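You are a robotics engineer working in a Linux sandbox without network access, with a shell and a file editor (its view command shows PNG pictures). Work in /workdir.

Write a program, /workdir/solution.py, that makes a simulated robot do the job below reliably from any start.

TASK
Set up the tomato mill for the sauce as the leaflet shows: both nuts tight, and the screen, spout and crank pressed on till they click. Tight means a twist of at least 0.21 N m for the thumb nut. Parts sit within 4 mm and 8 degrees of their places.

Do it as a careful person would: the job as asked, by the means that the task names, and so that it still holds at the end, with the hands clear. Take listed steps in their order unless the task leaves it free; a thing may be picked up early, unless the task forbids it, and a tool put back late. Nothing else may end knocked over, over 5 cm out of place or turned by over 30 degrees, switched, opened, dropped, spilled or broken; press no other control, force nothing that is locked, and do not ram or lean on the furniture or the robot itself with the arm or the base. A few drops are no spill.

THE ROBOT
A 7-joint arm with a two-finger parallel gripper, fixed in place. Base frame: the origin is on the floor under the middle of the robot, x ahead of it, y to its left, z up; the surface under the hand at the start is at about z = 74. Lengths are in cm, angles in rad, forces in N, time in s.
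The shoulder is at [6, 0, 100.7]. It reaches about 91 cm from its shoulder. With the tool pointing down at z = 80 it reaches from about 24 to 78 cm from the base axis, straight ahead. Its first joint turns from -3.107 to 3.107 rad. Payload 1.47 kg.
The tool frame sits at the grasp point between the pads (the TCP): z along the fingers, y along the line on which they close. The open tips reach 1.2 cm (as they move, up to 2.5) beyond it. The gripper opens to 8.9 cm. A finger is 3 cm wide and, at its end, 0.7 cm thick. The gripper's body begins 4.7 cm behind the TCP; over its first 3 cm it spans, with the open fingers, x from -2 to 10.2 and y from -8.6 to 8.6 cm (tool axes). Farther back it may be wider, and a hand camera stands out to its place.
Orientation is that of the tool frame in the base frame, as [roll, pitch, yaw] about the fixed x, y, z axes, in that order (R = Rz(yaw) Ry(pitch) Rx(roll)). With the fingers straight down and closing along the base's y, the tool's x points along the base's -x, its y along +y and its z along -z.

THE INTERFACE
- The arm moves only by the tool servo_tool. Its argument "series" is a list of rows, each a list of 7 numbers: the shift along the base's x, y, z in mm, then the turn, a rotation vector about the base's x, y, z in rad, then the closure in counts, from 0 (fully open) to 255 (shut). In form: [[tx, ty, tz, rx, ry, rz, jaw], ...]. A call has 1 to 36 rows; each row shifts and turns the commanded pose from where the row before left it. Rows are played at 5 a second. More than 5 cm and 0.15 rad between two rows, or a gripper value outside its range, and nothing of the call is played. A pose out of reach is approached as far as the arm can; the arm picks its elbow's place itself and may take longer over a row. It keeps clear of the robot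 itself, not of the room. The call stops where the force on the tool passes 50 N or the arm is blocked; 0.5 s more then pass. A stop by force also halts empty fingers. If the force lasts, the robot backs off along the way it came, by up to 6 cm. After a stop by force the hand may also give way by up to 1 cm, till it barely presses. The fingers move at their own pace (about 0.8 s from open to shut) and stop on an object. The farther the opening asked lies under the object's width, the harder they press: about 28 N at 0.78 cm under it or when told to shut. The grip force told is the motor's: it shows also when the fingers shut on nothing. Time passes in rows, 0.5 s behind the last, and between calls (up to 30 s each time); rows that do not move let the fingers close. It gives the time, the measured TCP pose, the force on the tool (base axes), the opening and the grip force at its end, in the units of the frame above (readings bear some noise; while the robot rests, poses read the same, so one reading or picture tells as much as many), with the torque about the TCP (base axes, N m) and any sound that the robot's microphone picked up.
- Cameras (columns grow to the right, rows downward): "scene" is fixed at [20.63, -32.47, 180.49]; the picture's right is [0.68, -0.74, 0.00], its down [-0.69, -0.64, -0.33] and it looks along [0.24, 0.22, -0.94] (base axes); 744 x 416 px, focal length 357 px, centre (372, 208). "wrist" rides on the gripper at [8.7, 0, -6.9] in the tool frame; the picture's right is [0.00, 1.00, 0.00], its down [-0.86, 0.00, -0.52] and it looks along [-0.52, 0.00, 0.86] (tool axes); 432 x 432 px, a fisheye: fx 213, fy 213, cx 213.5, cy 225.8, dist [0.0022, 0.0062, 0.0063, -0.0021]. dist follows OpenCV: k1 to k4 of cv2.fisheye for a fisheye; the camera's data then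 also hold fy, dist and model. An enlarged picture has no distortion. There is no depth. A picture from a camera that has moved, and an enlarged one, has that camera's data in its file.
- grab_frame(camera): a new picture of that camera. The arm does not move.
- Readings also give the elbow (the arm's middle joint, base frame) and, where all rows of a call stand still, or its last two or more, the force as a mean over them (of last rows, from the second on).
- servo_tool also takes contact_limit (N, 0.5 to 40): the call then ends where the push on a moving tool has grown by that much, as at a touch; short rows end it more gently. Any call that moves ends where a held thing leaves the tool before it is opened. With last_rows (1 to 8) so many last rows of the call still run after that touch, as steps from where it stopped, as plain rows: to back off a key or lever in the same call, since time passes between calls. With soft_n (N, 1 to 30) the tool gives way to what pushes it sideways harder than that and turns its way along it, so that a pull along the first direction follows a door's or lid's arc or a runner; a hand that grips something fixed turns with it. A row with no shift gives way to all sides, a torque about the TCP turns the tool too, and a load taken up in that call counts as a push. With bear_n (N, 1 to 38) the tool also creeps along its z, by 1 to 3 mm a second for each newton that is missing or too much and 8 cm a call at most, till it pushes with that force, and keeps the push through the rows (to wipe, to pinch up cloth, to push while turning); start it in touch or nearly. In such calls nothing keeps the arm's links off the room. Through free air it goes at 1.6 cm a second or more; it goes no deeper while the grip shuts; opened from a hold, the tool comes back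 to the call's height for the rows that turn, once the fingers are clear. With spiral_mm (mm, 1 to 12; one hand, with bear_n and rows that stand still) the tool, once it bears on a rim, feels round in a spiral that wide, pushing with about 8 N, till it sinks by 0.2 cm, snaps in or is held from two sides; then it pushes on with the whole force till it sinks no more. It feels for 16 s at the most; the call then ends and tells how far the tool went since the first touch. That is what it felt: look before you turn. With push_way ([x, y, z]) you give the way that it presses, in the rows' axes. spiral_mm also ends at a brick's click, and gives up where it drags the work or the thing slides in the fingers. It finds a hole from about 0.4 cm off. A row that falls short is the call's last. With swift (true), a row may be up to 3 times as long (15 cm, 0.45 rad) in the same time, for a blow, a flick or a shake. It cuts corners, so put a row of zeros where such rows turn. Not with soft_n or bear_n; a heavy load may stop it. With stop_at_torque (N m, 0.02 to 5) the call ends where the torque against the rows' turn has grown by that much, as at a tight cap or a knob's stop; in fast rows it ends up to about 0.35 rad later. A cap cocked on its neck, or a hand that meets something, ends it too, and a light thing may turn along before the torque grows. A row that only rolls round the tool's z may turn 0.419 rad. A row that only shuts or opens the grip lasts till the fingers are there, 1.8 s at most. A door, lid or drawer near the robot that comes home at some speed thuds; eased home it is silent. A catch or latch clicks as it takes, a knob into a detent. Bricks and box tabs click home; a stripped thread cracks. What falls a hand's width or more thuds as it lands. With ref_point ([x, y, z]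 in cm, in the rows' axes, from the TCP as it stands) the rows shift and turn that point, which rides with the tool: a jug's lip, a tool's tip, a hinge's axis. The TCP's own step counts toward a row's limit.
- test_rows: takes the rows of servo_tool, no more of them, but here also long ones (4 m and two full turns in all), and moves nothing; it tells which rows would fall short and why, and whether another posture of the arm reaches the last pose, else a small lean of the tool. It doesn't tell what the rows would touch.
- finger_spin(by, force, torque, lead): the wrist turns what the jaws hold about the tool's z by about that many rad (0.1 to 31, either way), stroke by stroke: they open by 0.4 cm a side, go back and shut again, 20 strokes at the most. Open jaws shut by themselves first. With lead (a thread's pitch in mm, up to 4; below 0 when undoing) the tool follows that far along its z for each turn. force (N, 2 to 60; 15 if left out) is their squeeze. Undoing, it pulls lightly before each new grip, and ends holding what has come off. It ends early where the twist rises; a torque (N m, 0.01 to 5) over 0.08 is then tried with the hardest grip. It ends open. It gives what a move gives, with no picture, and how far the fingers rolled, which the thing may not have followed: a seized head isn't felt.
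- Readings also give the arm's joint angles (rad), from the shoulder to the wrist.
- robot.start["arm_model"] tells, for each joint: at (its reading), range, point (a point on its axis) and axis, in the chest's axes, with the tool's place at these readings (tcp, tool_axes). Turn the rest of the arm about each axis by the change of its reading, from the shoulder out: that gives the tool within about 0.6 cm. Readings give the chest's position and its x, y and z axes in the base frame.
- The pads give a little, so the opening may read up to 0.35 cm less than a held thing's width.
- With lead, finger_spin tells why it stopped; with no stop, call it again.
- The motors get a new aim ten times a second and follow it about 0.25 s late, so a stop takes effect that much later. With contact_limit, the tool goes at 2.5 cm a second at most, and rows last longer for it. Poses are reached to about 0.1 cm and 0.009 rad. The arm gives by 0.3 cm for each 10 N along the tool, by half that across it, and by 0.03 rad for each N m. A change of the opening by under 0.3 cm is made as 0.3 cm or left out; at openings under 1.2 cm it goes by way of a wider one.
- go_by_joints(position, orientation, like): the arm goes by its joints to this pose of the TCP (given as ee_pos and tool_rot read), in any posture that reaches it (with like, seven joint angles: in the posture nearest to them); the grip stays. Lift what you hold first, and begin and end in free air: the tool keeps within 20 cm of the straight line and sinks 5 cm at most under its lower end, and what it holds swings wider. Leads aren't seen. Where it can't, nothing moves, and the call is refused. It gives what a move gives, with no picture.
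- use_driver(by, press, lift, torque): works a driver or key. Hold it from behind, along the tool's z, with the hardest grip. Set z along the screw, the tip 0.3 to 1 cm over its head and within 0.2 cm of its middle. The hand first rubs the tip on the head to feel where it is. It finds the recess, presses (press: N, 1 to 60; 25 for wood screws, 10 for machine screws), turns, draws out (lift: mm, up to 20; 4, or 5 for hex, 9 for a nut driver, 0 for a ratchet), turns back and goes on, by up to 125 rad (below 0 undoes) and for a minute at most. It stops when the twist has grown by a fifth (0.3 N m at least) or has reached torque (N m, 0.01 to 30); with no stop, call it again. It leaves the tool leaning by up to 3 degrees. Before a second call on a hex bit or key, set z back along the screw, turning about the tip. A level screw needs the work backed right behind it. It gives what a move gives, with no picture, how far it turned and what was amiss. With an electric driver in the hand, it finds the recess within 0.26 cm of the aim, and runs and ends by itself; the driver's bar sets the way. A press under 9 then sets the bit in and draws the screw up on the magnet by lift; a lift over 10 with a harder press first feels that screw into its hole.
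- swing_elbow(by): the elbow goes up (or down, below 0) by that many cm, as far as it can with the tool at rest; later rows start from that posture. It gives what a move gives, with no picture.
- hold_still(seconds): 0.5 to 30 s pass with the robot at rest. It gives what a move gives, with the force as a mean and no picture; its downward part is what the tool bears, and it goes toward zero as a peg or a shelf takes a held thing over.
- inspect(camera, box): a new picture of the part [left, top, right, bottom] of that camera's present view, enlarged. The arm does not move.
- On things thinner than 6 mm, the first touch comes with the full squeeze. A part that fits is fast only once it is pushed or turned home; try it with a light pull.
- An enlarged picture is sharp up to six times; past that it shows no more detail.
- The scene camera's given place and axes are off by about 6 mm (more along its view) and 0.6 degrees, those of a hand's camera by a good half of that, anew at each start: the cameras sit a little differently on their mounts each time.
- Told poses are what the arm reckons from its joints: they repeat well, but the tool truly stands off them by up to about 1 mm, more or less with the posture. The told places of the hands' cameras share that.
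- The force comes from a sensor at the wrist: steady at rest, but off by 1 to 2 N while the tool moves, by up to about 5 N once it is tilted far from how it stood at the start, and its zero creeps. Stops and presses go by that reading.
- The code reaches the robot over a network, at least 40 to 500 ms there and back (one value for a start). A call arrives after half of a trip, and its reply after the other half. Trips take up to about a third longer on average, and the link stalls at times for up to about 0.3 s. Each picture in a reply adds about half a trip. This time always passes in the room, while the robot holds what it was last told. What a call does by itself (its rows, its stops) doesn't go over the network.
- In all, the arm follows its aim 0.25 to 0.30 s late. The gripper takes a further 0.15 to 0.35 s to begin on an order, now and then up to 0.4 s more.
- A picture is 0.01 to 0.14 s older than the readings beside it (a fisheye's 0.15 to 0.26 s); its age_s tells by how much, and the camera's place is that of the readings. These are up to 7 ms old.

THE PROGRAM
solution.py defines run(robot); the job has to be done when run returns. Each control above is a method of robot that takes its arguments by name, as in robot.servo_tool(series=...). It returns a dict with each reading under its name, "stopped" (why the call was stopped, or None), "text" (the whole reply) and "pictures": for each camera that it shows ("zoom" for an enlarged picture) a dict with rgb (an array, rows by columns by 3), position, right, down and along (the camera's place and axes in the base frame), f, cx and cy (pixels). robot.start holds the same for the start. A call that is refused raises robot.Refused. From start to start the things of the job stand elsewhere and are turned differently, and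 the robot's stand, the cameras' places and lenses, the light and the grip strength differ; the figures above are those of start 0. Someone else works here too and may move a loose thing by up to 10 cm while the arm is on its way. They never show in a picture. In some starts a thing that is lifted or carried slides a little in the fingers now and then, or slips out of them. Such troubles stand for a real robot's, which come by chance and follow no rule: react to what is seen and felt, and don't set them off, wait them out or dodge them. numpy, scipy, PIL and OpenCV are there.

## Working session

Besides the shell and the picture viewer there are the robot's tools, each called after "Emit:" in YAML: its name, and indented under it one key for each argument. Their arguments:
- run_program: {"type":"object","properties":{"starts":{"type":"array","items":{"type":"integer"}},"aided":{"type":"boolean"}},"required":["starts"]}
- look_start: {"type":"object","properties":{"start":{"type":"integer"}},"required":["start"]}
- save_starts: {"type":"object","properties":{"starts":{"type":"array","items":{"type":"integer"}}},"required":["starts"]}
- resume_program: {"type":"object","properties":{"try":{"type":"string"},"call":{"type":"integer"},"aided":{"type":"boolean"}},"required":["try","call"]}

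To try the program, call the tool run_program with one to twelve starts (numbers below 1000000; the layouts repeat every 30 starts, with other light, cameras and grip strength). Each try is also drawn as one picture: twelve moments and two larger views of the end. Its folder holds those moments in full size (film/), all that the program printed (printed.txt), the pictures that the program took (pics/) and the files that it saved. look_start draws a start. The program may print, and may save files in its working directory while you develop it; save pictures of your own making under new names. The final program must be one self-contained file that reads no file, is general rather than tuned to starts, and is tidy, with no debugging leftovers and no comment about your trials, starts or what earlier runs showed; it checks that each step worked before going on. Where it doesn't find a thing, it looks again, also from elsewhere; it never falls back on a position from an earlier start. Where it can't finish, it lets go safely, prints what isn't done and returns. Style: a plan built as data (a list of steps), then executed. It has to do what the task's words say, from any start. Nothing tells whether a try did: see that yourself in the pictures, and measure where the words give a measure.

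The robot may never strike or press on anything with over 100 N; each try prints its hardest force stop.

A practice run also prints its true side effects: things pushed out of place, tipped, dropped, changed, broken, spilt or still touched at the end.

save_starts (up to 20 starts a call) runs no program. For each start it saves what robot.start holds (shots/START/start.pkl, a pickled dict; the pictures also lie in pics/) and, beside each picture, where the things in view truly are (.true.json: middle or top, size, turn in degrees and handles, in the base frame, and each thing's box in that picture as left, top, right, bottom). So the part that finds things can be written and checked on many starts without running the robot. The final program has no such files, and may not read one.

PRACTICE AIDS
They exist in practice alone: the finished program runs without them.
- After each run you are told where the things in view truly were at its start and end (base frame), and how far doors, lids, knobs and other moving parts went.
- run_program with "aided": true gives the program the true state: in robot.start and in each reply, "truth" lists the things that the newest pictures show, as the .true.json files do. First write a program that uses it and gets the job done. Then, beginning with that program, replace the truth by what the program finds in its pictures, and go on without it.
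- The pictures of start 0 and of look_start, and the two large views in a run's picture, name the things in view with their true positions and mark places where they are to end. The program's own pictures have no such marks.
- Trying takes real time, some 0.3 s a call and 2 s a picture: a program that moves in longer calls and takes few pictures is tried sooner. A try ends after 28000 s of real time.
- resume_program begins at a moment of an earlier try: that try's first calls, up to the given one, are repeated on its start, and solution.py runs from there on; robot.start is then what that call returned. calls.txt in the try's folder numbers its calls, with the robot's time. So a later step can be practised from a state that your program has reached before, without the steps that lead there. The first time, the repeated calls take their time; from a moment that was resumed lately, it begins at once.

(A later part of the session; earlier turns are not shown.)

```bash
cd /workdir/dev; cat src/0_head.py src/4_arm.py src/5_bench.py
```

```text
"""Sets up the tomato mill as its leaflet shows.

Every part is found by matching a model of its edges to pictures from the hand camera, gripped,
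measured again in the fingers, brought to its seat under a force limit and checked there.
Lengths are in cm, angles in rad, forces in N. A pose is a 4 x 4 matrix.
"""
import re
from contextlib import suppress
from copy import copy
from dataclasses import dataclass
from itertools import chain, compress, islice, product

import cv2
import numpy as np
from scipy.spatial import cKDTree
from scipy.spatial.transform import Rotation

EX, EY, EZ = np.eye(3)
TABLE = 74.0
# ---------------------------------------------------------------- the arm

class Trouble(Exception):
    """Something did not go as planned, maybe with a certain part."""

    def __init__(self, words, part=None):
        super().__init__(words)
        self.part = part


class Hopeless(Exception):
    """All that the program can try has been tried."""


class Chain:
    """The arm's kinematics, for choosing postures and for seeing ahead where the tool will pass."""

    def __init__(self, start):
        model = start["arm_model"]
        chest = frame(start["chest position"], squared(start["chest axes"]))
        self.zero = np.array(model["at"])
        self.low, self.high = np.transpose(model["range"])
        self.points = carry(chest, model["point"])
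        self.axes = unit(model["axis"]) @ chest[:3, :3].T
        self.tool = chest @ frame(model["tcp"], squared(model["tool_axes"]))
        self.shoulder, elbow, wrist, flange = self.points[[1, 3, 5, 6]]
        self.hand = (self.tool[:3, 3] - wrist) @ self.axes[6]
        links = [elbow - self.shoulder, wrist - elbow, cross(flange - wrist, self.axes[6])]
        self.reach = np.linalg.norm(links, axis=1).sum()

    def forward(self, joints):
        """The tool's pose, and a point and the direction of each joint's axis."""
        axes, place, lines = np.eye(3), np.zeros(3), []
        for point, axis, angle in zip(self.points, self.axes, joints - self.zero):
            lines.append((axes @ point + place, axes @ axis))
            axes = axes @ turn(axis * angle)
            place = lines[-1][0] - axes @ point
        return (frame(place, axes) @ self.tool, *np.swapaxes(lines, 0, 1))

    def solve(self, goal, seed=None, swing=0.0):
        """A posture that reaches the goal with room to spare, or None. `swing` sets the elbow aside."""
        out = goal[:3, 3] - self.hand * goal[:3, 2] - self.shoulder
        if np.linalg.norm(out) > self.reach:
            return None
        joints = np.array([np.arctan2(out[1], out[0]), 0, swing, 1.7, 0, 1.3, 0] if seed is None else seed, float)
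        rest = swing if seed is None else seed[2]
        for i in range(40):
            pose, points, axes = self.forward(joints)
            error = np.r_[(goal[:3, 3] - pose[:3, 3]) / 30, cv2.Rodrigues(goal[:3, :3] @ pose[:3, :3].T)[0].ravel()]
            if i > 5 and np.linalg.norm(error) < 1e-3:
                joints[6] = wrap(joints[6])
                inside = ((joints > self.low + 0.15) & (joints < self.high - 0.15)).all()
                return joints if inside and joints[3] > 0.6 else None
            slopes = np.vstack([np.cross(axes, pose[:3, 3] - points).T / 30, axes.T])
            back = slopes.T @ np.linalg.inv(slopes @ slopes.T + 1e-3 * np.eye(6))
            wish = np.array([0, 0, rest - joints[2], 0, -0.2 * joints[4], 0, 0]) * (i < 8)
            step = back @ (error - slopes @ wish) + wish
            joints += step / max(1, abs(step[:6]).max() / 0.5)
            joints[:6] = np.clip(joints[:6], self.low[:6], self.high[:6])
        return None

    def follow(self, goals):
        """Postures for poses that the tool is to pass on short straight ways, or None."""
        for swing in (0.0, 0.6, -0.6):
            postures = [self.solve(goals[0], swing=swing)]
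            for goal in goals[1:]:
                if postures[-1] is not None:
                    postures.append(self.solve(goal, postures[-1]))
            if postures[-1] is not None and np.ptp(postures, axis=0).max() < 1.5:
                return postures
        return None


class Arm:
    """The robot's controls in terms of poses. `aim` is the commanded pose, `tool` the measured one."""

    def __init__(self, robot):
        self.robot, self.chain = robot, Chain(robot.start)
        self.counts, self.clicks, self.slipped = 0, [], False
        self.aim = self.note(robot.start).copy()

    def note(self, reply):
        self.reply = reply
        self.tool = frame(reply["ee_pos"], Rotation.from_euler("xyz", reply["tool_rot"]).as_matrix())
        self.joints, self.width = np.array(reply["joint angles"]), reply["gripper_width"]
        self.force, self.torque = np.array(reply["force"]), np.array(reply["torque"])
        self.slipped |= "left the tool" in (reply.get("stopped") or "")
        self.listen(reply)
        return self.tool

    def listen(self, reply):
        """Notes the fits that are heard to take (True) or to come apart (False)."""
        heard = "".join(line for line in reply["text"].splitlines() if line.startswith("heard"))
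        self.clicks += [sound != "pop" for sound in re.findall("click|snap|pop", heard)]
        return reply

    def play(self, rows, **limits):
        """Plays rows of (shift, turn) that all go one way; tells whether they ran to their end."""
        series = [[*map(float, 10 * row[:3]), *map(float, row[3:]), self.counts] for row in rows]
        self.note(self.robot.servo_tool(series=series, **limits))
        way = np.sum(rows, 0)
        if self.reply["stopped"] and "contact_limit" in limits:
            way = way * ((self.tool - self.aim)[:3, 3] @ way[:3]) / (way[:3] @ way[:3])
        self.aim = frame(self.aim[:3, 3] + way[:3], turn(way[3:]) @ self.aim[:3, :3])
        if set(limits) - {"contact_limit"} or (self.reply["stopped"] and not limits):
            self.aim = self.tool
        return not self.reply["stopped"]

    def line(self, goal, pace=2.0, **limits):
        """Goes straight to the goal, `pace` cm a row; tells whether it got there."""
        way = np.r_[goal[:3, 3] - self.aim[:3, 3], turn_of(goal[:3, :3] @ self.aim[:3, :3].T)]
        count = int(max(np.linalg.norm(way[:3]) / pace, np.linalg.norm(way[3:]) / 0.1)) + 1
        return all(self.play([way / count] * min(36, count - done), **limits) for done in range(0, count, 36))

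    def set_jaws(self, width):
        """The opening for the next rows."""
        self.counts = int(np.clip(round((WIDEST - width) / 0.035), 0, 255))

    def jaws(self, width):
        self.set_jaws(width)
        self.play([np.zeros(6)])

    def strokes(self, count, angle, opening, torque):
        """Opens, rolls back, shuts and rolls on, `count` times; tells whether the twist stayed under the limit."""
        series = []
        for width, rows, roll in ((opening, 3, -angle), (0, 4, angle)) * count:
            self.set_jaws(width)
            series += [[0.0] * 6 + [self.counts]]
            series += [[0, 0, 0, *map(float, self.aim[:3, 2] * roll / rows), self.counts]] * rows
        self.note(self.robot.servo_tool(series=series, stop_at_torque=torque))
        if self.reply["stopped"]:
            self.aim = self.tool
        return not self.reply["stopped"]

    def swing(self, goal, posture, short=False):
        """Goes by the joints, in short legs where that is refused; tells whether it got there."""
        axes = goal[:3, :3]
        angles = np.arctan2(axes[2, 1], axes[2, 2]), -np.arcsin(np.clip(axes[2, 0], -1, 1)), heading(goal)
        try:
            self.note(self.robot.go_by_joints(position=goal[:3, 3].tolist(), orientation=list(map(float, angles)),
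                                              like=posture.tolist()))
        except self.robot.Refused:
            if short:
                return self.line(goal)
            legs = np.linspace(self.joints, posture, int(abs(posture - self.joints).max() / 0.3) + 2)[1:-1]
            return (all(self.swing(self.chain.forward(leg)[0], leg, True) for leg in legs)
                    and self.swing(goal, posture, True))
        self.aim = self.tool if self.reply["stopped"] else goal
        return not self.reply["stopped"]

    def rest(self):
        self.note(self.robot.hold_still(seconds=0.5))


class Camera:
    """The camera on the hand. Its place is reckoned from the tool's, so that eye and hand share their errors."""

    def __init__(self, arm):
        self.arm, first = arm, arm.robot.start["pictures"]["wrist"]
        axes = squared([first["right"], first["down"], first["along"]])
        self.mount = inverse(arm.tool) @ frame(first["position"], axes)
        self.lens = self.developed(first)

    def developed(self, data):
        return Picture(data, self.arm.tool @ self.mount, (hand_shape(self.arm.width), self.arm.tool))

    def wide(self):
        return self.developed(self.arm.listen(self.arm.robot.grab_frame(camera="wrist"))["pictures"]["wrist"])

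    def zoom(self, points, margin=0.6):
        """A picture of the points and of `margin` cm round them, enlarged where that shows more."""
        view = self.lens.taken_from(self.arm.tool @ self.mount)
        pixels = np.clip(view.project(points), 0, view.size)
        low, high = pixels.min(0), pixels.max(0)
        half = max((high - low).max() / 2 + margin * view.scale(points.mean(0)), view.size[0] / 12)
        if half > 0.33 * view.size[0]:
            return self.wide()
        middle = np.clip((low + high) / 2, half, view.size - half)
        box = [int(v) for v in (*(middle - half), *(middle + half))]
        return self.developed(self.arm.listen(self.arm.robot.inspect(camera="wrist", box=box))["pictures"]["zoom"])
# ---------------------------------------------------------------- the bench

DOWN = np.diag([1.0, -1.0, -1.0])
OVER_LOOSE_THINGS = TABLE + 13
LONGEST_SWING, EASY_ELBOW = np.array([1.2] * 6 + [3.0]), 2.6
DETOURS = [(-2, 0), (-4, 0), (-7, 0), (0, 5), (0, -5), (3, 0), (-4, 9), (-4, -9),
           (-10, 0), (6, 0), (2, 12), (2, -12), (-14, 0)]


def kind_of(name):
    return name.split()[-1]


class Bench:
    """Knows where the things are and takes the hand about among them."""

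    def __init__(self, robot):
        self.arm = Arm(robot)
        self.camera = Camera(self.arm)
        self.poses, self.mill, self.moved, self.bumps = {}, {"base"}, set(), []
        self.held, self.in_hand, self.held_width = None, None, 0.0

    @property
    def holding(self):
        return bool(self.held) and not self.arm.slipped and self.arm.width > 0.5 * self.held_width

    def holder_of(self, name):
        """The holder on which the part still lies, or None."""
        return next((holder for holder, parts in CRADLED.items() if name in parts and name not in self.moved), None)

    @property
    def loose(self):
        """The parts that stand on the bare table."""
        return [name for name in self.poses
                if name not in (*self.mill, *CRADLED, "leaflet", self.held) and not self.holder_of(name)]

    def group(self, name):
        """The thing with all that still lies on it, as (kind, pose in the group)."""
        parts = [(part, place) for part, place in CRADLED.get(name, {}).items() if part not in self.moved]
        return [(kind_of(name), np.eye(4)), *parts]

    def bodies(self, without=()):
        return [(kind_of(name), pose) for name, pose in self.poses.items() if name not in without]

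    def cloud(self, without=()):
        return np.vstack([np.empty((0, 3))] + [carry(pose, SKINS[kind]) for kind, pose in self.bodies(without)])

    def in_area(self, points, margin=0.0):
        places = carry(inverse(self.poses["base"]), points)[..., :2]
        return ((places > WORK_AREA[0] + margin) & (places < WORK_AREA[1] - margin)).all(-1)

    def matches(self, name, guesses, pictures, slack, reaches):
        """The fits of the thing from all the guesses, the best first; `slack` is in level axes with the thing's
        heading. The worm may have rolled any way."""
        rolls = np.arange(6) * np.pi / 3 if name == "worm" else [0]
        slack = np.add(slack, (0, 0, 0, len(rolls) > 1, 0, 0))
        return sorted((fit(self.group(name), pose @ frame(axes=turn(EX * roll)), pictures, slack,
                           upright(*pose[:3, 3], heading(pose)), reaches, self.bodies([name]))
                       for pose, roll in product(guesses, rolls)), key=share_of, reverse=True)

    def credible(self, name, pose, pictures):
        """Whether the thing can be in that pose: fairly in view, resting on something, sunk into nothing,
        and not the double of another."""
        body = kind_of(name), pose
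        points = carry(pose, SKINS[body[0]])
        seen, whole = (sum(len(picture.outline([body], 0.3, screens)[0]) for picture in pictures)
                       for screens in (self.bodies([name]), ()))
        gaps, height = cKDTree(self.cloud([name])).query(points)[0], points[:, 2].min() - TABLE
        sunk = any(SHAPES[kind].encloses(carry(inverse(other), points), 0.3).mean() > 0.1
                   for kind, other in self.bodies([name]))
        return (seen > 0.3 * whole and min(height, gaps.min()) < 0.8 and height > -0.8 and not sunk
                and np.mean(gaps < 0.3) < 0.7)

    def shuns(self, tool):
        """Whether the hand has twice met something on its way to much this pose."""
        return sum(apart(tool[:3, 3], bump[:3, 3]) < 3 and tool[:3, 2] @ bump[:3, 2] > 0.94 for bump in self.bumps) > 1

    def hides(self, point, tool):
        """Whether the mill hides the point from the camera with the tool in that pose."""
        eye = (tool @ self.camera.mount)[:3, 3]
        backs = ((SHAPES[kind_of(name)], inverse(self.poses[name])) for name in self.mill if name != "base")
        return any(shape.hides(carry(back, [point]), carry(back, eye), 0.3)[0] for shape, back in backs)

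    def azimuth(self, point):
        out = point - self.arm.chain.shoulder
        return np.arctan2(out[1], out[0])

    def load(self):
        """Points on the fingertips and on what they hold, in the tool frame."""
        tips = np.array([(0, 0, tip_reach(self.arm.width))])
        return np.vstack([tips, carry(self.in_hand, SKINS[kind_of(self.held)][::5])]) if self.held else tips

    def open_up(self, least, tools=()):
        """Opens the fingers, for a freer view, as far as there is room here and in those poses."""
        cloud = self.cloud()
        widths = (width for width in (WIDEST, 7.0, 5.0)
                  if width > least and all(hand_room(tool, width, cloud) > 1.2 for tool in (self.arm.tool, *tools)))
        self.arm.jaws(next(widths, least))

    def raised(self, tool, level):
        """Poses over this one with all of the load above the level, the plainest first."""
        sideways, leaning = turn(EZ * self.azimuth(tool[:3, 3])), bool(tool[2, 2] > -0.98)
        for righting in (0.0, 0.6)[:1 + leaning]:
            pose = frame(tool[:3, 3], turn(righting * cross(tool[:3, 2], -EZ)) @ tool[:3, :3])
            rise = max(0.0, level - carry(pose, self.load())[:, 2].min())
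            slant = rise * tool[:3, 2] * (1, 1, 0) / min(tool[2, 2], -0.7)
            for shift in [np.zeros(3)] + [slant] * leaning + [sideways @ (x, y, 0) for x, y in DETOURS]:
                yield shifted(pose, shift + rise * EZ)

    def route(self, goal, posture):
        """Postures that lead to the goal, over raised waypoints where the direct way is not clear."""
        arm, cloud, load = self.arm, self.cloud([self.held]), self.load()
        tree = cKDTree(cloud)

        def room(tool):
            return min(hand_room(tool, arm.width, cloud),
                       tree.query(carry(tool, load), distance_upper_bound=3)[0].min())

        ends, end_rooms = np.array([arm.tool[:3, 3], goal[:3, 3]]), np.array([room(arm.tool), room(goal)])

        def clear(first, last, care):
            for joints in np.linspace(first, last, int(abs(last - first).max() / 0.06) + 4)[1:-1]:
                tool = arm.chain.forward(joints)[0]
                off = tool[:3, 3] - ends
                floor = OVER_LOOSE_THINGS - 4 + 2 * care - 2 * max(0.0, 8 - np.hypot(*off.T[:2]).min())
                wanted = min(2.0, *(0.8 * end_rooms + 0.15 * np.linalg.norm(off, axis=1)))
                if carry(tool, load)[:, 2].min() < floor or room(tool) < min(wanted, care * wanted):
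                    return False
            return True

        def way_out(tool, joints, level, care):
            if carry(tool, load)[:, 2].min() > level - 0.3:
                return joints
            others = (arm.chain.solve(pose, joints) for pose in self.raised(tool, level))
            others = sorted((other for other in others if other is not None and abs(other[6] - joints[6]) < 1.5),
                            key=lambda other: other[3] > max(joints[3], EASY_ELBOW))
            return next((other for other in others if clear(joints, other, care)), None)

        for care, level in product((1.0, 0.4), (0, *(OVER_LOOSE_THINGS + np.arange(1, 32, 5)))):
            first, last = way_out(arm.tool, arm.joints, level, care), way_out(goal, posture, level, care)
            if first is not None and last is not None and clear(first, last, care):
                DBGROUTE.append((care, level))  #DBG
                return [first, last, posture]
        raise Trouble("there is no clear way for the hand")

    def travel(self, goal, posture):
        arm = self.arm
        route = [arm.joints, *self.route(goal, posture)]
        stops = [joints for first, last in zip(route, route[1:]) if last is not first
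                 for joints in np.linspace(first, last, int((abs(last - first) / LONGEST_SWING).max()) + 2)[1:]]
        for joints in stops:
            if not arm.swing(goal if joints is stops[-1] else arm.chain.forward(joints)[0], joints):
                raise Trouble(f"the arm was stopped on its way: {arm.reply['stopped']}")

    def vantage(self, point, distance, yaw, tilt=0.0):
        """The tool pose from which the camera, on the side `yaw` of the hand, looks at the point.
        With a tilt of 0 the tool is upright, with 0.54 the camera looks straight down."""
        axes = turn(EZ * yaw) @ turn(EY * -tilt) @ DOWN
        mount = self.camera.mount
        return frame(point - axes @ (mount[:3, 3] + distance * mount[:3, 2]), axes)

    def visit(self, tools):
        """Goes to the first of the poses that is in reach and in free air; tells whether there was one."""
        cloud = self.cloud([self.held])
        for tool in tools:
            postures = self.arm.chain.follow([tool])
            if postures and hand_room(tool, self.arm.width, cloud) > 2.5:
                self.travel(tool, postures[0])
                self.arm.rest()
                return True
        return False
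```

```bash
cd /workdir/dev; cat src/6_survey.py src/7_grip.py
```

```text
# ---------------------------------------------------------------- finding the things

LEVEL, ANYHOW = (1, 1, 0.05, 0, 0, 0.1), (1, 1, 0.5, 0.08, 0.08, 0.15)
FROM_AFAR = (0.9, 0.6, 0.4, 0.25, 0.15)
NEARBY = np.vstack([patch(ORIGIN, 2.1, 0.3) + rise * EZ for rise in np.arange(-0.6, 3.1, 0.4)])


def calibrate(bench, pose):
    """Fits the base and the camera's mounting together to pictures from all round."""
    pictures = []
    for side, x, distance, tilt in ((-2.6, 0, 22, 0), (-1.6, 20, 32, 0.45), (-0.9, -2, 30, -0.1), (0, 0, 22, 0),
                                    (0.7, 18, 28, 0), (1.5, -2, 32, 0.45), (2.5, 0, 22, 0)):
        point = carry(pose, (x, 0, 3))
        if bench.visit(bench.vantage(point, distance + more, bench.azimuth(point) + side, tilt) for more in (0, 4, -4)):
            pictures.append(bench.camera.zoom(carry(pose, SKINS["base"])))
    match = fit(bench.group("base"), pose, pictures, (1, 1, 0.02, 0.001, 0.001, 0.05),
                reaches=np.geomspace(1.2, 0.08, 10), camera_slack=(0.4, 0.4, 0.6, 0.008, 0.008, 0.008))
    if len(pictures) < 5 or match.share < 0.5:
        return False
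    bench.camera.mount = bench.camera.mount @ match.fix
    bench.poses.update(base=match.pose, leaflet=match.pose @ LEAFLET)
    return True


def find_base(bench):
    shoulder = bench.arm.chain.shoulder

    def in_reach(places):
        return abs(np.linalg.norm(places[..., :2] - shoulder[:2], axis=-1) - 55) < 25

    for azimuth in (None, 0.3, -0.5, 1.1, -1.3, 1.9):
        if azimuth is not None:
            point = np.r_[shoulder[:2], TABLE] + 42 * turn(EZ * azimuth) @ EX
            bench.visit([bench.vantage(point, 48, azimuth, 0.54)])
        pictures = [bench.camera.wide()]
        for score, pose in seek(LOOKS["base"][0], bench.group("base"), shoulder, 90, in_reach, pictures, most=2):
            middle = carry(pose, (9, 0, 3))
            views = (bench.vantage(middle, 42, bench.azimuth(middle) + side, 0.3) for side in (-1.5, 1.5, 0))
            if score < 0.15 or not bench.visit(views):
                continue
            match = fit(bench.group("base"), pose, [bench.camera.zoom(carry(pose, SKINS["base"]), 3.0)],
                        (2, 2, 0.3, 0.005, 0.005, 0.1), reaches=(2.0, 1.5, 1.0, 0.7, 0.5, 0.3, 0.2))
            if match.share > 0.45:
                bench.poses.update(base=match.pose, leaflet=match.pose @ LEAFLET)
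                if calibrate(bench, upright(*match.pose[:2, 3], TABLE, heading(match.pose))):
                    return
    raise Hopeless("the mill's base was not found")


def free_ground(bench, level):
    """Tells which places lie on the work area and are not taken by a known thing that reaches over the level."""
    cloud = bench.cloud()
    taken = cKDTree(cloud[cloud[:, 2] > level, :2])

    def allowed(places):
        free = bench.in_area(places)
        free[free] = taken.query(places[free][:, :2], distance_upper_bound=1.0)[0] > 0.9
        return free
    return allowed


def overview(bench, points, sides, distance=44):
    """Wide pictures straight down on the points."""
    return [bench.camera.wide() for point in points
            if bench.visit(bench.vantage(point, distance, bench.azimuth(point) + side, 0.5) for side in sides)]


def middle_of(name, pose):
    return carry(pose, SKINS[kind_of(name)].mean(0))


def size_of(kind):
    return np.ptp(SKINS[kind], axis=0).max()


def nudged(members, pose, pictures):
    """The pose, shifted a little to where it suits the pictures best; for a small thing, in each of many headings."""
    kind = members[0][0]
    yaws = np.arange(12 if size_of(kind) < 6 else 1) * np.pi / 6
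    poses = [spun(pose, yaw, middle_of(kind, pose)) for yaw in yaws]
    return map(shifted, poses, NEARBY[scan(members, poses, NEARBY, pictures, 0.25).argmax(1)])


def confirm(bench, name, leads, rough=False):
    """Takes a close look at places where the thing may be, each with a list of poses, till it is seen beyond doubt.
    Records the best match, if that is good enough. A thing that has moved is looked at from two sides;
    with `rough` it may lie a little off all the poses. The wooden pusher shows faint edges on the wooden table."""
    enough = 0.38 if name == "pusher" else 0.5
    members, moved, best = bench.group(name), name in bench.moved, Match(None, enough, None)
    for guesses in leads:
        points = np.vstack([carry(pose @ place, SKINS[kind][::3]) for pose in guesses for kind, place in members])
        middle, pictures = points.mean(0), []
        for side in (1.2, -1.2, 0):
            views = (bench.vantage(middle, distance, bench.azimuth(middle) + side, tilt)
                     for distance, tilt in product((32, 38), (0.25, 0.8 if pictures else 0.55)))
            if len(pictures) <= moved and bench.visit(views):
                pictures.append(bench.camera.zoom(points, 2.0))
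        if rough and pictures:
            guesses = list(chain(guesses, *(nudged(members, pose, pictures) for pose in guesses)))
        matches = bench.matches(name, guesses, pictures, ANYHOW if moved else LEVEL, FROM_AFAR)
        best = next((match for match in matches
                     if match.share > best.share and bench.credible(name, match.pose, pictures)), best)
        if best.share > enough + 0.1:
            break
    if best.pose is not None:
        bench.poses.update({name: best.pose, **{part: best.pose @ place for part, place in members[1:]}})
    return best.pose is not None


def search(bench, name, centre, radius, pictures):
    """Follows up the places where the pictures may show the thing; tells whether it was found.
    One that has moved may have toppled, or have landed on something low."""
    moved, leads = name in bench.moved, []
    allowed = free_ground(bench, TABLE + 1.8 if moved else 0)
    scored = [item for look in LOOKS[kind_of(name)][:None if moved else 1] if look.tint
              for item in seek(look, bench.group(name), centre, radius, allowed, pictures)]
    poses = [pose for score, pose in sorted(scored, key=lambda item: -item[0]) if score > 0.12]
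    while poses:
        near = [apart(middle_of(name, pose), middle_of(name, poses[0])) < 3 for pose in poses]
        leads.append(list(compress(poses, near)) + [spun(poses[0], np.pi)] * (name == "housing"))
        poses = list(compress(poses, np.logical_not(near)))
    return confirm(bench, name, leads, moved)


def attitudes(kind, step):
    """Poses that touch the table with the thing's middle over the origin, their turns `step` apart:
    all that are not too high for a turned part, those near a plain rest for another."""
    if kind in SPINS:
        turns = [turn(EZ * yaw) @ turn(EY * pitch) @ turn(cross(SPINS[kind], EX) * np.pi / 2)
                 for pitch in np.arange(-1.5, 1.55, step) for yaw in np.arange(0, 2 * np.pi, step / np.cos(pitch))]
    else:
        turns = [turn(EZ * yaw) @ turn(tilt) @ look.rest[:3, :3] for look in LOOKS[kind] if look.tint
                 for yaw, tilt in product(np.arange(0, 2 * np.pi, step), patch(ORIGIN, 0.5, step))]
    for axes in turns:
        points = SKINS[kind] @ axes.T
        middle, lowest = points.mean(0), points[:, 2].min()
        if middle[2] - lowest < 8:
            yield frame((-middle[0], -middle[1], TABLE - lowest), axes)


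def rummage(bench, name, place):
    """Searches round the place, by edges alone, for a part that may have come to rest anyhow on other things."""
    kind, point = kind_of(name), np.r_[place[:2], TABLE + 3]
    pictures = [bench.camera.zoom(patch(point, 14, 2) + point[2] * EZ)
                for side, tilt in ((0, 0.54), (1.2, 0.25), (-1.2, 0.25), (2.4, 0.1))
                if bench.visit(bench.vantage(point, far, bench.azimuth(point) + side, tilt) for far in (36, 32, 40))]
    if not pictures:
        return False
    grain = np.clip(0.085 * size_of(kind), 0.3, 0.7)
    poses, line = list(attitudes(kind, 3.3 * grain / size_of(kind))), np.arange(0, 8, 1.2 * grain)
    block, scored = np.array(list(product(line - 4, line - 4, line))), []
    for shifts in block + patch(point, 12, 8)[:, None]:
        scores = scan(bench.group(name), poses, shifts, pictures, grain, count=50)
        scored += [(scores[i].max(), shifted(poses[i], shifts[scores[i].argmax()]))
                   for i in np.argsort(-scores.max(1))[:6]]
    guesses = [pose for _, pose in sorted(scored, key=lambda item: -item[0])[:24]]
    keep(pictures, f'rummage{bench.arm.robot.n}.pkl'); save_state(bench, f'r{bench.arm.robot.n}'); log('RUMMAGE', name, point, len(poses), np.sort([s for s, _ in scored])[-4:])  #DBG
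    leads = ([match.pose] for match in bench.matches(name, guesses, pictures, ANYHOW, FROM_AFAR)
             if match.share > 0.36 and bench.credible(name, match.pose, pictures))
    return confirm(bench, name, list(islice(leads, 3)), True)


def survey(bench, names):
    """Finds the named things anywhere on the work area, from other sides if need be."""
    base = bench.poses["base"]
    for sides, stations in (((0, 0.5, -0.5), ((-30, -8), (3, -8), (36, -8))),
                            ((1.6, -1.6), ((-36, 5), (-14, -14), (20, -14), (42, 0))),
                            ((-1.6, 1.6), ((-42, -10), (-22, 10), (3, -16), (8, 12), (36, 8)))):
        pictures = overview(bench, carry(base, [(x, y, 0) for x, y in stations]), sides)
        names = [name for name in names if not (pictures and search(bench, name, carry(base, (4, 0, 0)), 68, pictures))]
        if not names:
            return
    raise Hopeless("not found: " + ", ".join(names))


def look_again(bench, name, place=None, others=()):
    """Finds a thing that may have moved: where it was or in the other poses, then round the place, then anywhere."""
    holder, last = bench.holder_of(name), bench.poses.get(name)
    if holder:
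        look_again(bench, holder)
        if last is None or apart(last[:3, 3], bench.poses[name][:3, 3]) > 0.6:
            return
    bench.moved.add(name)
    for member in (name, *(part for part, _ in bench.group(name)[1:])):
        bench.poses.pop(member, None)
    if last is not None:
        place = middle_of(name, last) if place is None else place
        for poses, rough in ((others, False), ([last], True)):
            if any(apart(middle_of(name, pose), place) < 10 for pose in poses) and confirm(bench, name, [poses], rough):
                return
        pictures = overview(bench, [np.r_[place[:2], TABLE]], (0, 0.8, -0.8), 36)
        if pictures and search(bench, name, place, 14, pictures) or name in GRIPS and rummage(bench, name, place):
            return
    survey(bench, [name])
# ---------------------------------------------------------------- choosing grips

@dataclass(eq=False)
class Grip:
    """The tool's pose in the part's frame, the width held, the opening to come with, and how much it is shunned."""
    tool: np.ndarray
    width: float
    opening: float
    cost: float


def grips(point, width, depths, spare=1.6, pitches=(0,), rolls=(0,), yaw=0.0, cost=0.0, back_cost=0.0):
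    """Grips from above that close along the part's y, with the tips `depth` past the point.
    The camera is on the side of +x, or, at `back_cost`, on the other."""
    found = []
    for depth, pitch, roll, back in product(depths, pitches, rolls, (0, 1)):
        axes = turn(EZ * yaw) @ turn(EX * roll) @ turn(EY * pitch) @ DOWN @ turn(EZ * np.pi * back)
        tool = frame(np.add(point, (depth - tip_reach(width)) * axes[:, 2]), axes)
        found.append(Grip(tool, width, min(width + spare, WIDEST),
                          cost + back * back_cost + 2 * abs(depth - depths[0]) + 3 * abs(pitch)))
    return found


LEANS, ACROSS = (0, 0.2, -0.2, 0.4, -0.4), np.pi / 2
# The grips that are far from upright serve to take a toppled part to a free place and to set it right.
GRIPS = {
    "bowl": grips((0, 4.21, 4.96), 0.58, (2.0,), 2.4, LEANS[:3]),
    "cup": [*grips((0, 0, 4.96), 5.6, (2.2,), 1.8, LEANS[:3]), *grips((0, 2.4, 4.96), 0.8, (2.0,), 1.6, cost=2),
            *grips((0, 0, 3.5), 5.6, (1.0,), 1.8, (0.65, 0.8, 0.95, ACROSS)),
            *grips((0, 0, 2.2), 5.6, (0.8,), 1.8, (2.2, 2.35, 2.5, np.pi))],
    "housing": grips(ORIGIN, 5.8, (0.9,), 1.8, LEANS[:3], (0, 0.15, -0.15)),
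    "nut": [*grips((0, 0, 2), 2.6, (1.65, 1.1), 1.8, LEANS), *grips((0, 0, 1.3), 2.6, (0.1,), 1.8, (0.8, 0.9)),
            *grips((0, 0, 1.3), 2.6, (0.35,), 1.4, (1.25, ACROSS, 1.9, np.pi)),
            *grips((0, 0, 0.3), 2.6, (0.62,), 1.8, (2.25, 2.35)), *grips((0, 0, 0.3), 2.6, (0.9,), 1.4, (2.75,))],
    "worm": [grip for x, pitches in ((3.9, LEANS[:3]), (4.4, (-0.2, -0.3, -0.4)), (5.0, (-0.3, -0.4)))
             for grip in grips((x, 0, 0), 4.66, (0.9, 0.6), 1.4, pitches, back_cost=2)],
    "screen": grips((1.6, 0, 0), 6.8, (1.0, 0.7), 1.6, LEANS[:3], back_cost=2),
    "spout": [*(grip for x in (2.1, 2.6) for grip in grips((x, 0, 0), 3.6, (0.7, 0.45, 0.2), 1.4, LEANS, back_cost=2)),
              *grips((2.1, 0, 0), 3.6, (0.6,), 1.4, (0.8, -0.8, ACROSS, -ACROSS))],
    "bush": [*grips((-0.8, 0, 0), 2.2, (0.42,), 1.4, yaw=np.pi, back_cost=2),
             *grips((-0.45, 0, -1.2), 2.2, (0.0,), 1.4, (-0.8,)), *grips((-0.72, 0, -0.26), 2.2, (0.0,), 1.4, (-0.5,)),
             *grips(ORIGIN, 2.2, (0.4,), 1.4, (-ACROSS,)), *grips(ORIGIN, 1.5, (0.6, 0), 1.4, yaw=ACROSS, cost=8)],
    "crank": [*(grip for lean, down, depths in ((1.05, 3.5, (0.7, 0.1)), (0.92, 3.8, (0.7, 0)), (0.79, 4.15, (0.7, -0.1)),
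                                                (1.56, 3.8, (0.5,)), (1.8, 3.8, (0.3,)))
                for grip in grips((-1.58, 0, -down), 0.44, depths, 1.2, (-lean, lean), yaw=ACROSS, cost=-3 * lean)),
              *grips((-1, 0, 0), 2.0, (0.5,), 1.2, (-ACROSS, ACROSS), yaw=ACROSS),
              *grips((-4.2, 0, -7), 2.2, (0.4,), 1.4, rolls=(-1.2, 1.2, -ACROSS, ACROSS), cost=4)],
    "hopper": [*grips((0, 5.72, 7.4), 0.56, (1.6,), 1.8, (*LEANS[:3], 0.45, -0.45, 0.8, -0.8)),
               *grips(ORIGIN, 4.0, (0.6,), 1.6, (2.2, 2.3, 2.4)), *grips(ORIGIN, 4.0, (1.4,), 1.6, (np.pi,))],
    "pusher": [*grips((0, 0, 10.8), 2.38, (2.8,), 2.0, LEANS[:3]),
               *grips((0, 0, 8.5), 2.38, (0.3,), 2.0, (0.85, 1.0)), *grips((0, 0, 6), 2.38, (0.5,), 1.6, (ACROSS,))],
}
SPINS = {"bowl": EZ, "cup": EZ, "nut": EZ, "hopper": EZ, "pusher": EZ,
         "worm": EX, "screen": EX, "spout": EX, "bush": EX}


@dataclass
class Stance:
    """A tool pose at work, the poses that lead to it, the first of them first, and the postures for those."""
    path: list
    postures: list
    cost: float


def lean_of(tool):
    return np.arccos(np.clip(-tool[2, 2], -1, 1))


def backed(tool, distance):
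    return shifted(tool, -distance * tool[:3, 2])


def rolled(tool, angle):
    return tool @ upright(0, 0, 0, angle)


def spins_of(kind, pose, under):
    """The poses that serve as well as this one; a lying part keeps its side `under` roughly down."""
    if kind not in SPINS:
        return [pose]
    axis, down = SPINS[kind], -pose[2, :3]
    if abs(axis @ down) > 0.5:
        angles = np.arange(24) * np.pi / 12
    else:
        angles = np.arctan2(axis @ cross(under, down), cross(axis, under) @ cross(axis, down)) + np.arange(-6, 7) * 0.1
    return [pose @ frame(axes=turn(axis * angle)) for angle in angles]


def best_stance(bench, paths, width, cloud, most=np.inf, drawback=lambda path: 0.0):
    """Of the tool paths, the one with the best mix of upright hand, room and easy posture."""
    best = Stance([], [], most)
    options = [(4 * lean_of(path[-1]) ** 2 + drawback(path), path) for path in paths]
    for cost, path in sorted(options, key=lambda item: item[0]):
        if cost >= best.cost or lean_of(path[-1]) > 1.1:
            break
        near = cloud[np.linalg.norm(cloud - path[-1][:3, 3], axis=1) < 32]
        room = min(hand_room(tool, width, near, 2.0) for tool in path[::-1])
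        cost += 0.5 / max(room, 0.01) - 0.25
        postures = room > 0.08 and cost < best.cost and bench.arm.chain.follow([path[0], path[-1]])
        if postures:
            joints = postures[-1]
            cost += 0.5 * abs(joints[2]) + 0.05 * joints[6] ** 2 + 2 * max(0.0, 0.9 - joints[3])
            if cost < best.cost:
                best = Stance(path, postures, cost)
    return best if best.path else None


def approach(tool):
    """The way down to a grip, from where the part is seen well."""
    rise = (OVER_LOOSE_THINGS + 2 - tool[2, 3]) / max(-tool[2, 2], 0.75)
    return [backed(tool, distance) for distance in (rise if rise > 7 else 4.5, 4.0, 1.5, 0.0)]
```

```bash
cd /workdir/dev; sed -n 1,360p src/8_work.py
```

```text
# ---------------------------------------------------------------- the work

STROKE, NUT_OPENING, TIGHT = 0.92, 3.55, 0.31
HARDEST_PUSH, PUSH_IN_GRIP, BRAKE = 42.0, 18.0, 16.0
LET_FALL, BENT_ELBOW = 0.45, 1.1


@dataclass(eq=False)
class Step:
    """Puts a part at `seat` in its parent's frame, along `way`, from `run` cm off; at `sight` cm it is aimed afresh.
    The fingers take it on till `stop` cm from the seat and must get it `within` so many, then press with `push`.
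    What is left to do then is for `finish`. A part that `locks` has to click or get tight."""
    part: str
    parent: str
    seat: tuple
    way: np.ndarray
    run: float
    sight: float
    stop: float = -0.4
    within: float = 0.25
    push: float = 0.0
    finish: object = None
    locks: bool = False


class Handler:
    """Picks a step's part up, measures it and lays it down.
    `drift` is how the mill is seen to stand off its place from the present stance."""

    def __init__(self, bench, step):
        self.bench, self.arm, self.camera, self.step = bench, bench.arm, bench.camera, step
        self.name, self.kind = step.part, kind_of(step.part)
        self.drift, self.stances = np.eye(4), {}

    def fail(self, words):
        raise Trouble(words.format(self.name), self.name)

    @property
    def seat(self):
        return self.drift @ self.bench.poses[self.step.parent] @ frame(self.step.seat)

    @property
    def way(self):
        return self.seat[:3, :3] @ self.step.way

    @property
    def part(self):
        if self.bench.held == self.name:
            return self.arm.tool @ self.bench.in_hand
        return self.drift @ self.bench.poses[self.name]

    @property
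    def left(self):
        """How far the part still is from its seat, along the way."""
        return (self.seat[:3, 3] - self.part[:3, 3]) @ self.way

    @property
    def astray(self):
        """How far the part is off the line that leads to its seat."""
        return np.linalg.norm(cross(self.seat[:3, 3] - self.part[:3, 3], self.way))

    @property
    def at_mill(self):
        return self.step.parent in self.bench.mill and self.astray < 2 and -1 < self.left < self.step.run

    def points(self, kind, pose):
        return carry(pose, SKINS[kind][::3])

    def lined_up(self, pose, target):
        """The target pose, spun about the part's own axis so as to be nearest to `pose`."""
        if self.kind not in SPINS:
            return target
        have, want = pose[:3, :3] @ SPINS[self.kind], target[:3, :3] @ SPINS[self.kind]
        tilt = unit(cross(have, want) + 1e-12) * np.arccos(np.clip(have @ want, -1, 1))
        return frame(target[:3, 3], turn(tilt) @ pose[:3, :3])

    def tools_for(self, pose, in_hand):
        """The tool poses that hold the part in that pose or in one as good."""
        return [spin @ inverse(in_hand) for spin in spins_of(self.kind, pose, in_hand[2, :3])]

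    def placing(self, in_hand, width, cloud):
        """The best stance for seating the part as it lies in the hand."""
        step, bench = self.step, self.bench
        distances = step.run, step.sight, step.stop if step.push else max(step.stop, 0)
        paths = [[shifted(tool, -self.way * distance) for distance in distances]
                 for tool in self.tools_for(self.seat, in_hand)]
        mark = self.seat[:3, 3] - self.way
        return best_stance(bench, paths, width + 0.8, cloud,
                           drawback=lambda path: 2.0 * (self.kind == "nut" and bench.hides(mark, path[1])))

    def seating(self, grip):
        """The best stance for seating the part in that grip, with the loose parts left aside."""
        if grip not in self.stances:
            cloud = self.bench.cloud([self.name, *self.bench.loose])
            self.stances[grip] = self.placing(inverse(grip.tool), grip.width, cloud)
        return self.stances[grip]

    def lays(self, in_hand, width, look):
        """Whether the part, held so, can be let go in that way on the bare table or just over it."""
        return any(lean_of(tool) < 1.05 and hand_room(tool, width, np.empty((0, 3))) > 0.08
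                   for tool in self.tools_for(shifted(look.rest, (TABLE + LET_FALL) * EZ), in_hand))

    def choose(self, pose, look=None):
        """The best grip for picking the part up from that pose and seating it, or else laying it down in the given way,
        with the stance for picking."""
        best, least = None, np.inf
        cloud = np.vstack([self.bench.cloud([self.name]), carry(pose, SKINS[self.kind])])
        for grip in sorted(GRIPS[self.kind], key=lambda grip: grip.cost):
            paths = (approach(tool) for tool in self.tools_for(pose, inverse(grip.tool)) if not self.bench.shuns(tool))
            pick = best_stance(self.bench, paths, grip.opening, cloud, least - grip.cost)
            if pick and (self.lays(inverse(grip.tool), grip.opening, look) if look else self.seating(grip)):
                cost = grip.cost + pick.cost + (0.0 if look else self.seating(grip).cost)
                if cost < least:
                    best, least = (grip, pick), cost
        return best

    def handy(self, pose):
        """Whether the part can be seated from that pose, or be laid down in a more usual way."""
        looks = LOOKS[self.kind]
        rank = np.argmax([pose[2, :3] @ look.rest[2, :3] for look in looks])
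        aims = [None] * (self.step.parent in self.bench.mill) + looks[:rank]
        return any(self.choose(pose, look) for look in aims or looks[:1])

    def blocks(self, grip, name, pose, room=1.2):
        """Whether the hand or the part, on their way to the seat, would come near that other thing in that pose."""
        points, path = self.points(kind_of(name), pose), self.seating(grip).path
        tree = cKDTree(points)
        return any(hand_room(tool, grip.opening, points) < room
                   or tree.query(self.points(self.kind, tool @ inverse(grip.tool)))[0].min() < room
                   for tool in (*path, shifted(path[0], 4 * EZ), backed(path[-1], 4)))

    def pick(self):
        """Takes the part in a grip for seating it. What is in the way is set aside; a part that cannot be reached
        in such a grip is first laid down where it can."""
        bench = self.bench
        if self.name not in bench.poses:
            self.fail("the {} has been lost sight of")
        for _ in range(4):
            choice = self.choose(bench.poses[self.name])
            if not choice:
                self.move(self.handy)
                continue
            blockers = [name for name in bench.loose
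                        if name != self.name and self.blocks(choice[0], name, bench.poses[name])]
            if not blockers:
                return self.take(*choice)
            Handler(bench, STEPS[blockers[0]]).move(lambda pose: not self.blocks(choice[0], blockers[0], pose, 3.0))
        self.fail("the way for the {} cannot be cleared")

    def spot(self):
        """Measures the part where it lies; one that has been moved may lie less evenly."""
        bench, pose = self.bench, self.bench.poses[self.name]
        uneven = np.array([0.04, 0.01, 0.01]) * (3 if self.name in bench.moved else 1)
        match = bench.matches(self.name, [pose], [self.camera.zoom(self.points(self.kind, pose), 1.2)],
                              (0.5, 0.5, *uneven, 0.04), (0.6, 0.35, 0.2, 0.1, 0.06))[0]
        if match.share < 0.36:
            self.fail("the {} is not where it was")
        bench.poses[self.name] = match.pose

    def grasp(self, grip, stance):
        bench, arm = self.bench, self.arm
        bench.open_up(grip.opening, stance.path[:2])
        bench.travel(stance.path[0], stance.postures[0])
        arm.rest()
        tool = stance.path[-1]
        for stand_off in (4.5, 0.0):
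            self.spot()
            tool = self.lined_up(tool @ inverse(grip.tool), bench.poses[self.name]) @ grip.tool
            if not stand_off:
                arm.jaws(grip.opening)
            free = arm.line(backed(tool, stand_off), 0.5, contact_limit=5)
            if not free and np.linalg.norm((arm.tool - tool)[:3, 3]) > 0.3:
                bench.bumps.append(tool)
                self.fail("the hand met something on its way to the {}")
        arm.jaws(0)
        if abs(arm.width - grip.width) > 0.5:
            self.fail("the {} is not between the fingers")
        bench.held, bench.held_width, bench.in_hand = self.name, grip.width, inverse(arm.tool) @ bench.poses[self.name]
        bench.moved.add(self.name)
        bench.mill.discard(self.name)
        arm.slipped = False

    def take(self, grip, stance):
        """Grasps the part and lifts it, or draws it off the mill."""
        bench, arm = self.bench, self.arm
        mounted = self.name in bench.mill
        self.grasp(grip, stance)
        tool = arm.aim
        out = (self.left - self.step.run) * self.way if mounted else 6 * unit(EZ - tool[:3, 2])
        if not arm.line(shifted(tool, out), 0.5, contact_limit=15) and bench.holding:
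            arm.line(tool, 0.5, contact_limit=4)
            bench.held = None
            self.fail("the {} did not come along")
        self.feel()

    def feel(self):
        if not self.bench.holding:
            self.fail("the {} has slipped out of the fingers")

    def measure_held(self):
        """Finds the part in the fingers, where it may have slid down or swung. Tells how far that has taken it
        off its line, which is without end if it is not seen."""
        bench, tool, before = self.bench, self.arm.tool, self.points(self.kind, self.part)
        self.feel()
        picture, screens = self.camera.zoom(before, 1.0), bench.bodies([self.name])
        pads = tool @ frame((0, 0, 1.2), turn(EY * np.arctan2(-tool[2, 0], -tool[2, 2])))
        small = self.kind in ("nut", "bush")
        slack = (0.05, 0.1, 0.2, 0.01, 0.02, 0.01) if small else (0.2, 0.1, 0.2, 0.01, 0.06, 0.01)

        def match(pose):
            return fit(bench.group(self.name), pose, [picture], slack, pads, (0.4, 0.25, 0.15, 0.08, 0.06), screens)

        best = match(self.part)
        for good, aside, count in ((0.66, (0,), 4), (0.45, (-0.6, 0, 0.6), 7)):
            if best.share < good:
                moves = product(aside, np.arange(count) * 0.45, (0,) if small else (0, 0.12, -0.12))
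                guesses = (pads @ frame((x, 0, z), turn(EY * swing)) @ inverse(pads) @ self.part
                           for x, z, swing in moves)
                best = max(best, match(max(map(match, guesses), key=share_of).pose), key=share_of)
        if best.share < 0.4:
            return np.inf
        bench.in_hand = inverse(tool) @ best.pose
        return np.linalg.norm(np.cross(self.points(self.kind, self.part) - before, self.way), axis=1).max()

    def move(self, suits):
        choices = (self.choose(self.bench.poses[self.name], look) for look in LOOKS[self.kind])
        self.take(*next(filter(None, choices), None) or self.fail("no grip on the {} is in reach"))
        self.lay_down(suits)

    def free_places(self, suits):
        """Ways and poses on the bare table that suit the held part, the nearest first, each with the stance for it."""
        bench, arm = self.bench, self.arm
        cloud = bench.cloud([self.name])
        tree, shoulder = cKDTree(cloud[:, :2]), arm.chain.shoulder
        places = sorted(patch(shoulder, 68, 4.0),
                        key=lambda place: apart(place, self.part[:3, 3]) + 2 * abs(apart(place, shoulder) - 48))
        looks = [look for look in LOOKS[self.kind] if self.lays(bench.in_hand, arm.width + 1, look)]
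        for look, place in product(looks, places):
            for yaw in np.arange(12 if look.yaws > 1 else 1) * np.pi / 6:
                pose = upright(*place[:2], TABLE, yaw) @ look.rest
                outline, berth = self.points(self.kind, pose)[::4], 3 if look.tint else 8
                if (not bench.in_area(outline, berth + 3).all()
                        or tree.query(outline[:, :2], distance_upper_bound=berth)[0].min() < berth):
                    continue
                tools = self.tools_for(shifted(pose, LET_FALL * EZ), bench.in_hand)
                stance = best_stance(bench, map(approach, tools), arm.width + 1, cloud, 8.0)
                if stance and stance.postures[0][3] > BENT_ELBOW and (not look.tint or suits(pose)):
                    yield look, pose, stance
                    break

    def lay_down(self, suits):
        """Lays the held part on a free place, one that suits if there is any."""
        bench, arm = self.bench, self.arm
        for look, pose, stance in islice(chain(self.free_places(suits), self.free_places(lambda pose: True)), 0, 9, 3):
            bench.travel(stance.path[0], stance.postures[0])
            arm.rest()
            self.measure_held()
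            tool = self.lined_up(self.part, pose) @ inverse(bench.in_hand)
            if arm.line(shifted(tool, 3 * EZ), 0.5, contact_limit=4):
                arm.line(shifted(tool, -0.4 * EZ), 0.2, contact_limit=3)
            self.feel()
            if self.part[2, 3] - pose[2, 3] < 1.2:
                laid = frame((*self.part[:2, 3], pose[2, 3]), pose[:3, :3])
                bench.poses[self.name], bench.held = self.lined_up(self.part, laid), None
                log('PARKED', self.name, pose_str(pose))  #DBG
                self.open_and_withdraw()
                return None if look.tint else self.find()
            arm.line(stance.path[0])
        self.fail("there is no free place for the {}")

    def open_and_withdraw(self):
        self.arm.jaws(self.arm.width + 1.0)
        self.withdraw()

    def withdraw(self):
        arm = self.arm
        arm.line(backed(arm.aim, 4.0), 1.0)
        if arm.chain.solve(backed(arm.aim, 4.0), arm.joints) is not None:
            arm.line(backed(arm.aim, 4.0))

    def back_out(self):
        """Takes the held part off the mill, if it has got there."""
        if self.at_mill:
            self.arm.line(shifted(self.arm.aim, (self.left - self.step.run) * self.way), 0.5, contact_limit=25)

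    def recover(self):
        """Frees the hand after a trouble and finds out where the part is now."""
        bench = self.bench
        if bench.holding:
            self.back_out()
            return self.lay_down(self.handy)
        place = middle_of(self.name, self.part) if bench.held else None
        bench.held = None
        self.open_and_withdraw()
        self.find(place)

    def find(self, place=None):
        bench = self.bench
        line = [shifted(self.seat, -distance * self.way) for distance in np.arange(0, self.step.run, 1.2)]
        bench.mill.discard(self.name)
        bench.open_up(self.arm.width)
        look_again(bench, self.name, place, line if self.step.parent in bench.mill else ())
        if self.at_mill:
            bench.mill.add(self.name)


class Fitter(Handler):
    """Carries out one step."""

    def __init__(self, bench, step):
        super().__init__(bench, step)
        self.idle, self.heard, self.tight = np.zeros(3), len(bench.arm.clicks), False

    @property
    def push(self):
        return (self.idle - self.arm.force) @ self.way

    @property
    def clicks(self):
        return self.arm.clicks[self.heard:]

    @property
    def locked(self):
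        return self.tight or any(self.clicks[-1:])

    @property
    def in_place(self):
        askew = angle_between(self.part, self.lined_up(self.part, self.seat))
        return max(abs(self.left), self.astray) < 0.3 and askew < 0.13

    @property
    def done(self):
        return self.in_place and (self.locked or not self.step.locks)

    def attempt(self):
        """Does what is still to do. A part that does not go home is taken off for a fresh start,
        unless it has clicked."""
        if self.name not in self.bench.mill:
            if self.kind == "crank" and self.name in self.bench.moved:
                Fitter(self.bench, STEPS["worm"]).draw_back()
            self.pick()
            self.bring()
            self.put()
        elif self.step.push and not self.done:
            self.straighten()
            self.put()
        if not self.done and self.step.finish and self.astray < 0.8:
            self.step.finish(self)
            self.check()
        if not self.done:
            if not (self.tight or any(self.clicks)):
                self.move(self.handy)
            self.fail("the {} did not go home")
        if any(step.parent == self.name for step in PLAN):
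            self.book_level()

    def book_level(self):
        """The seat fixes the part's height and tilt more exactly than a picture tells them."""
        level = upright(*self.part[:2, 3], self.seat[2, 3], heading(self.part))
        self.bench.poses[self.name] = self.lined_up(self.part, level)
```

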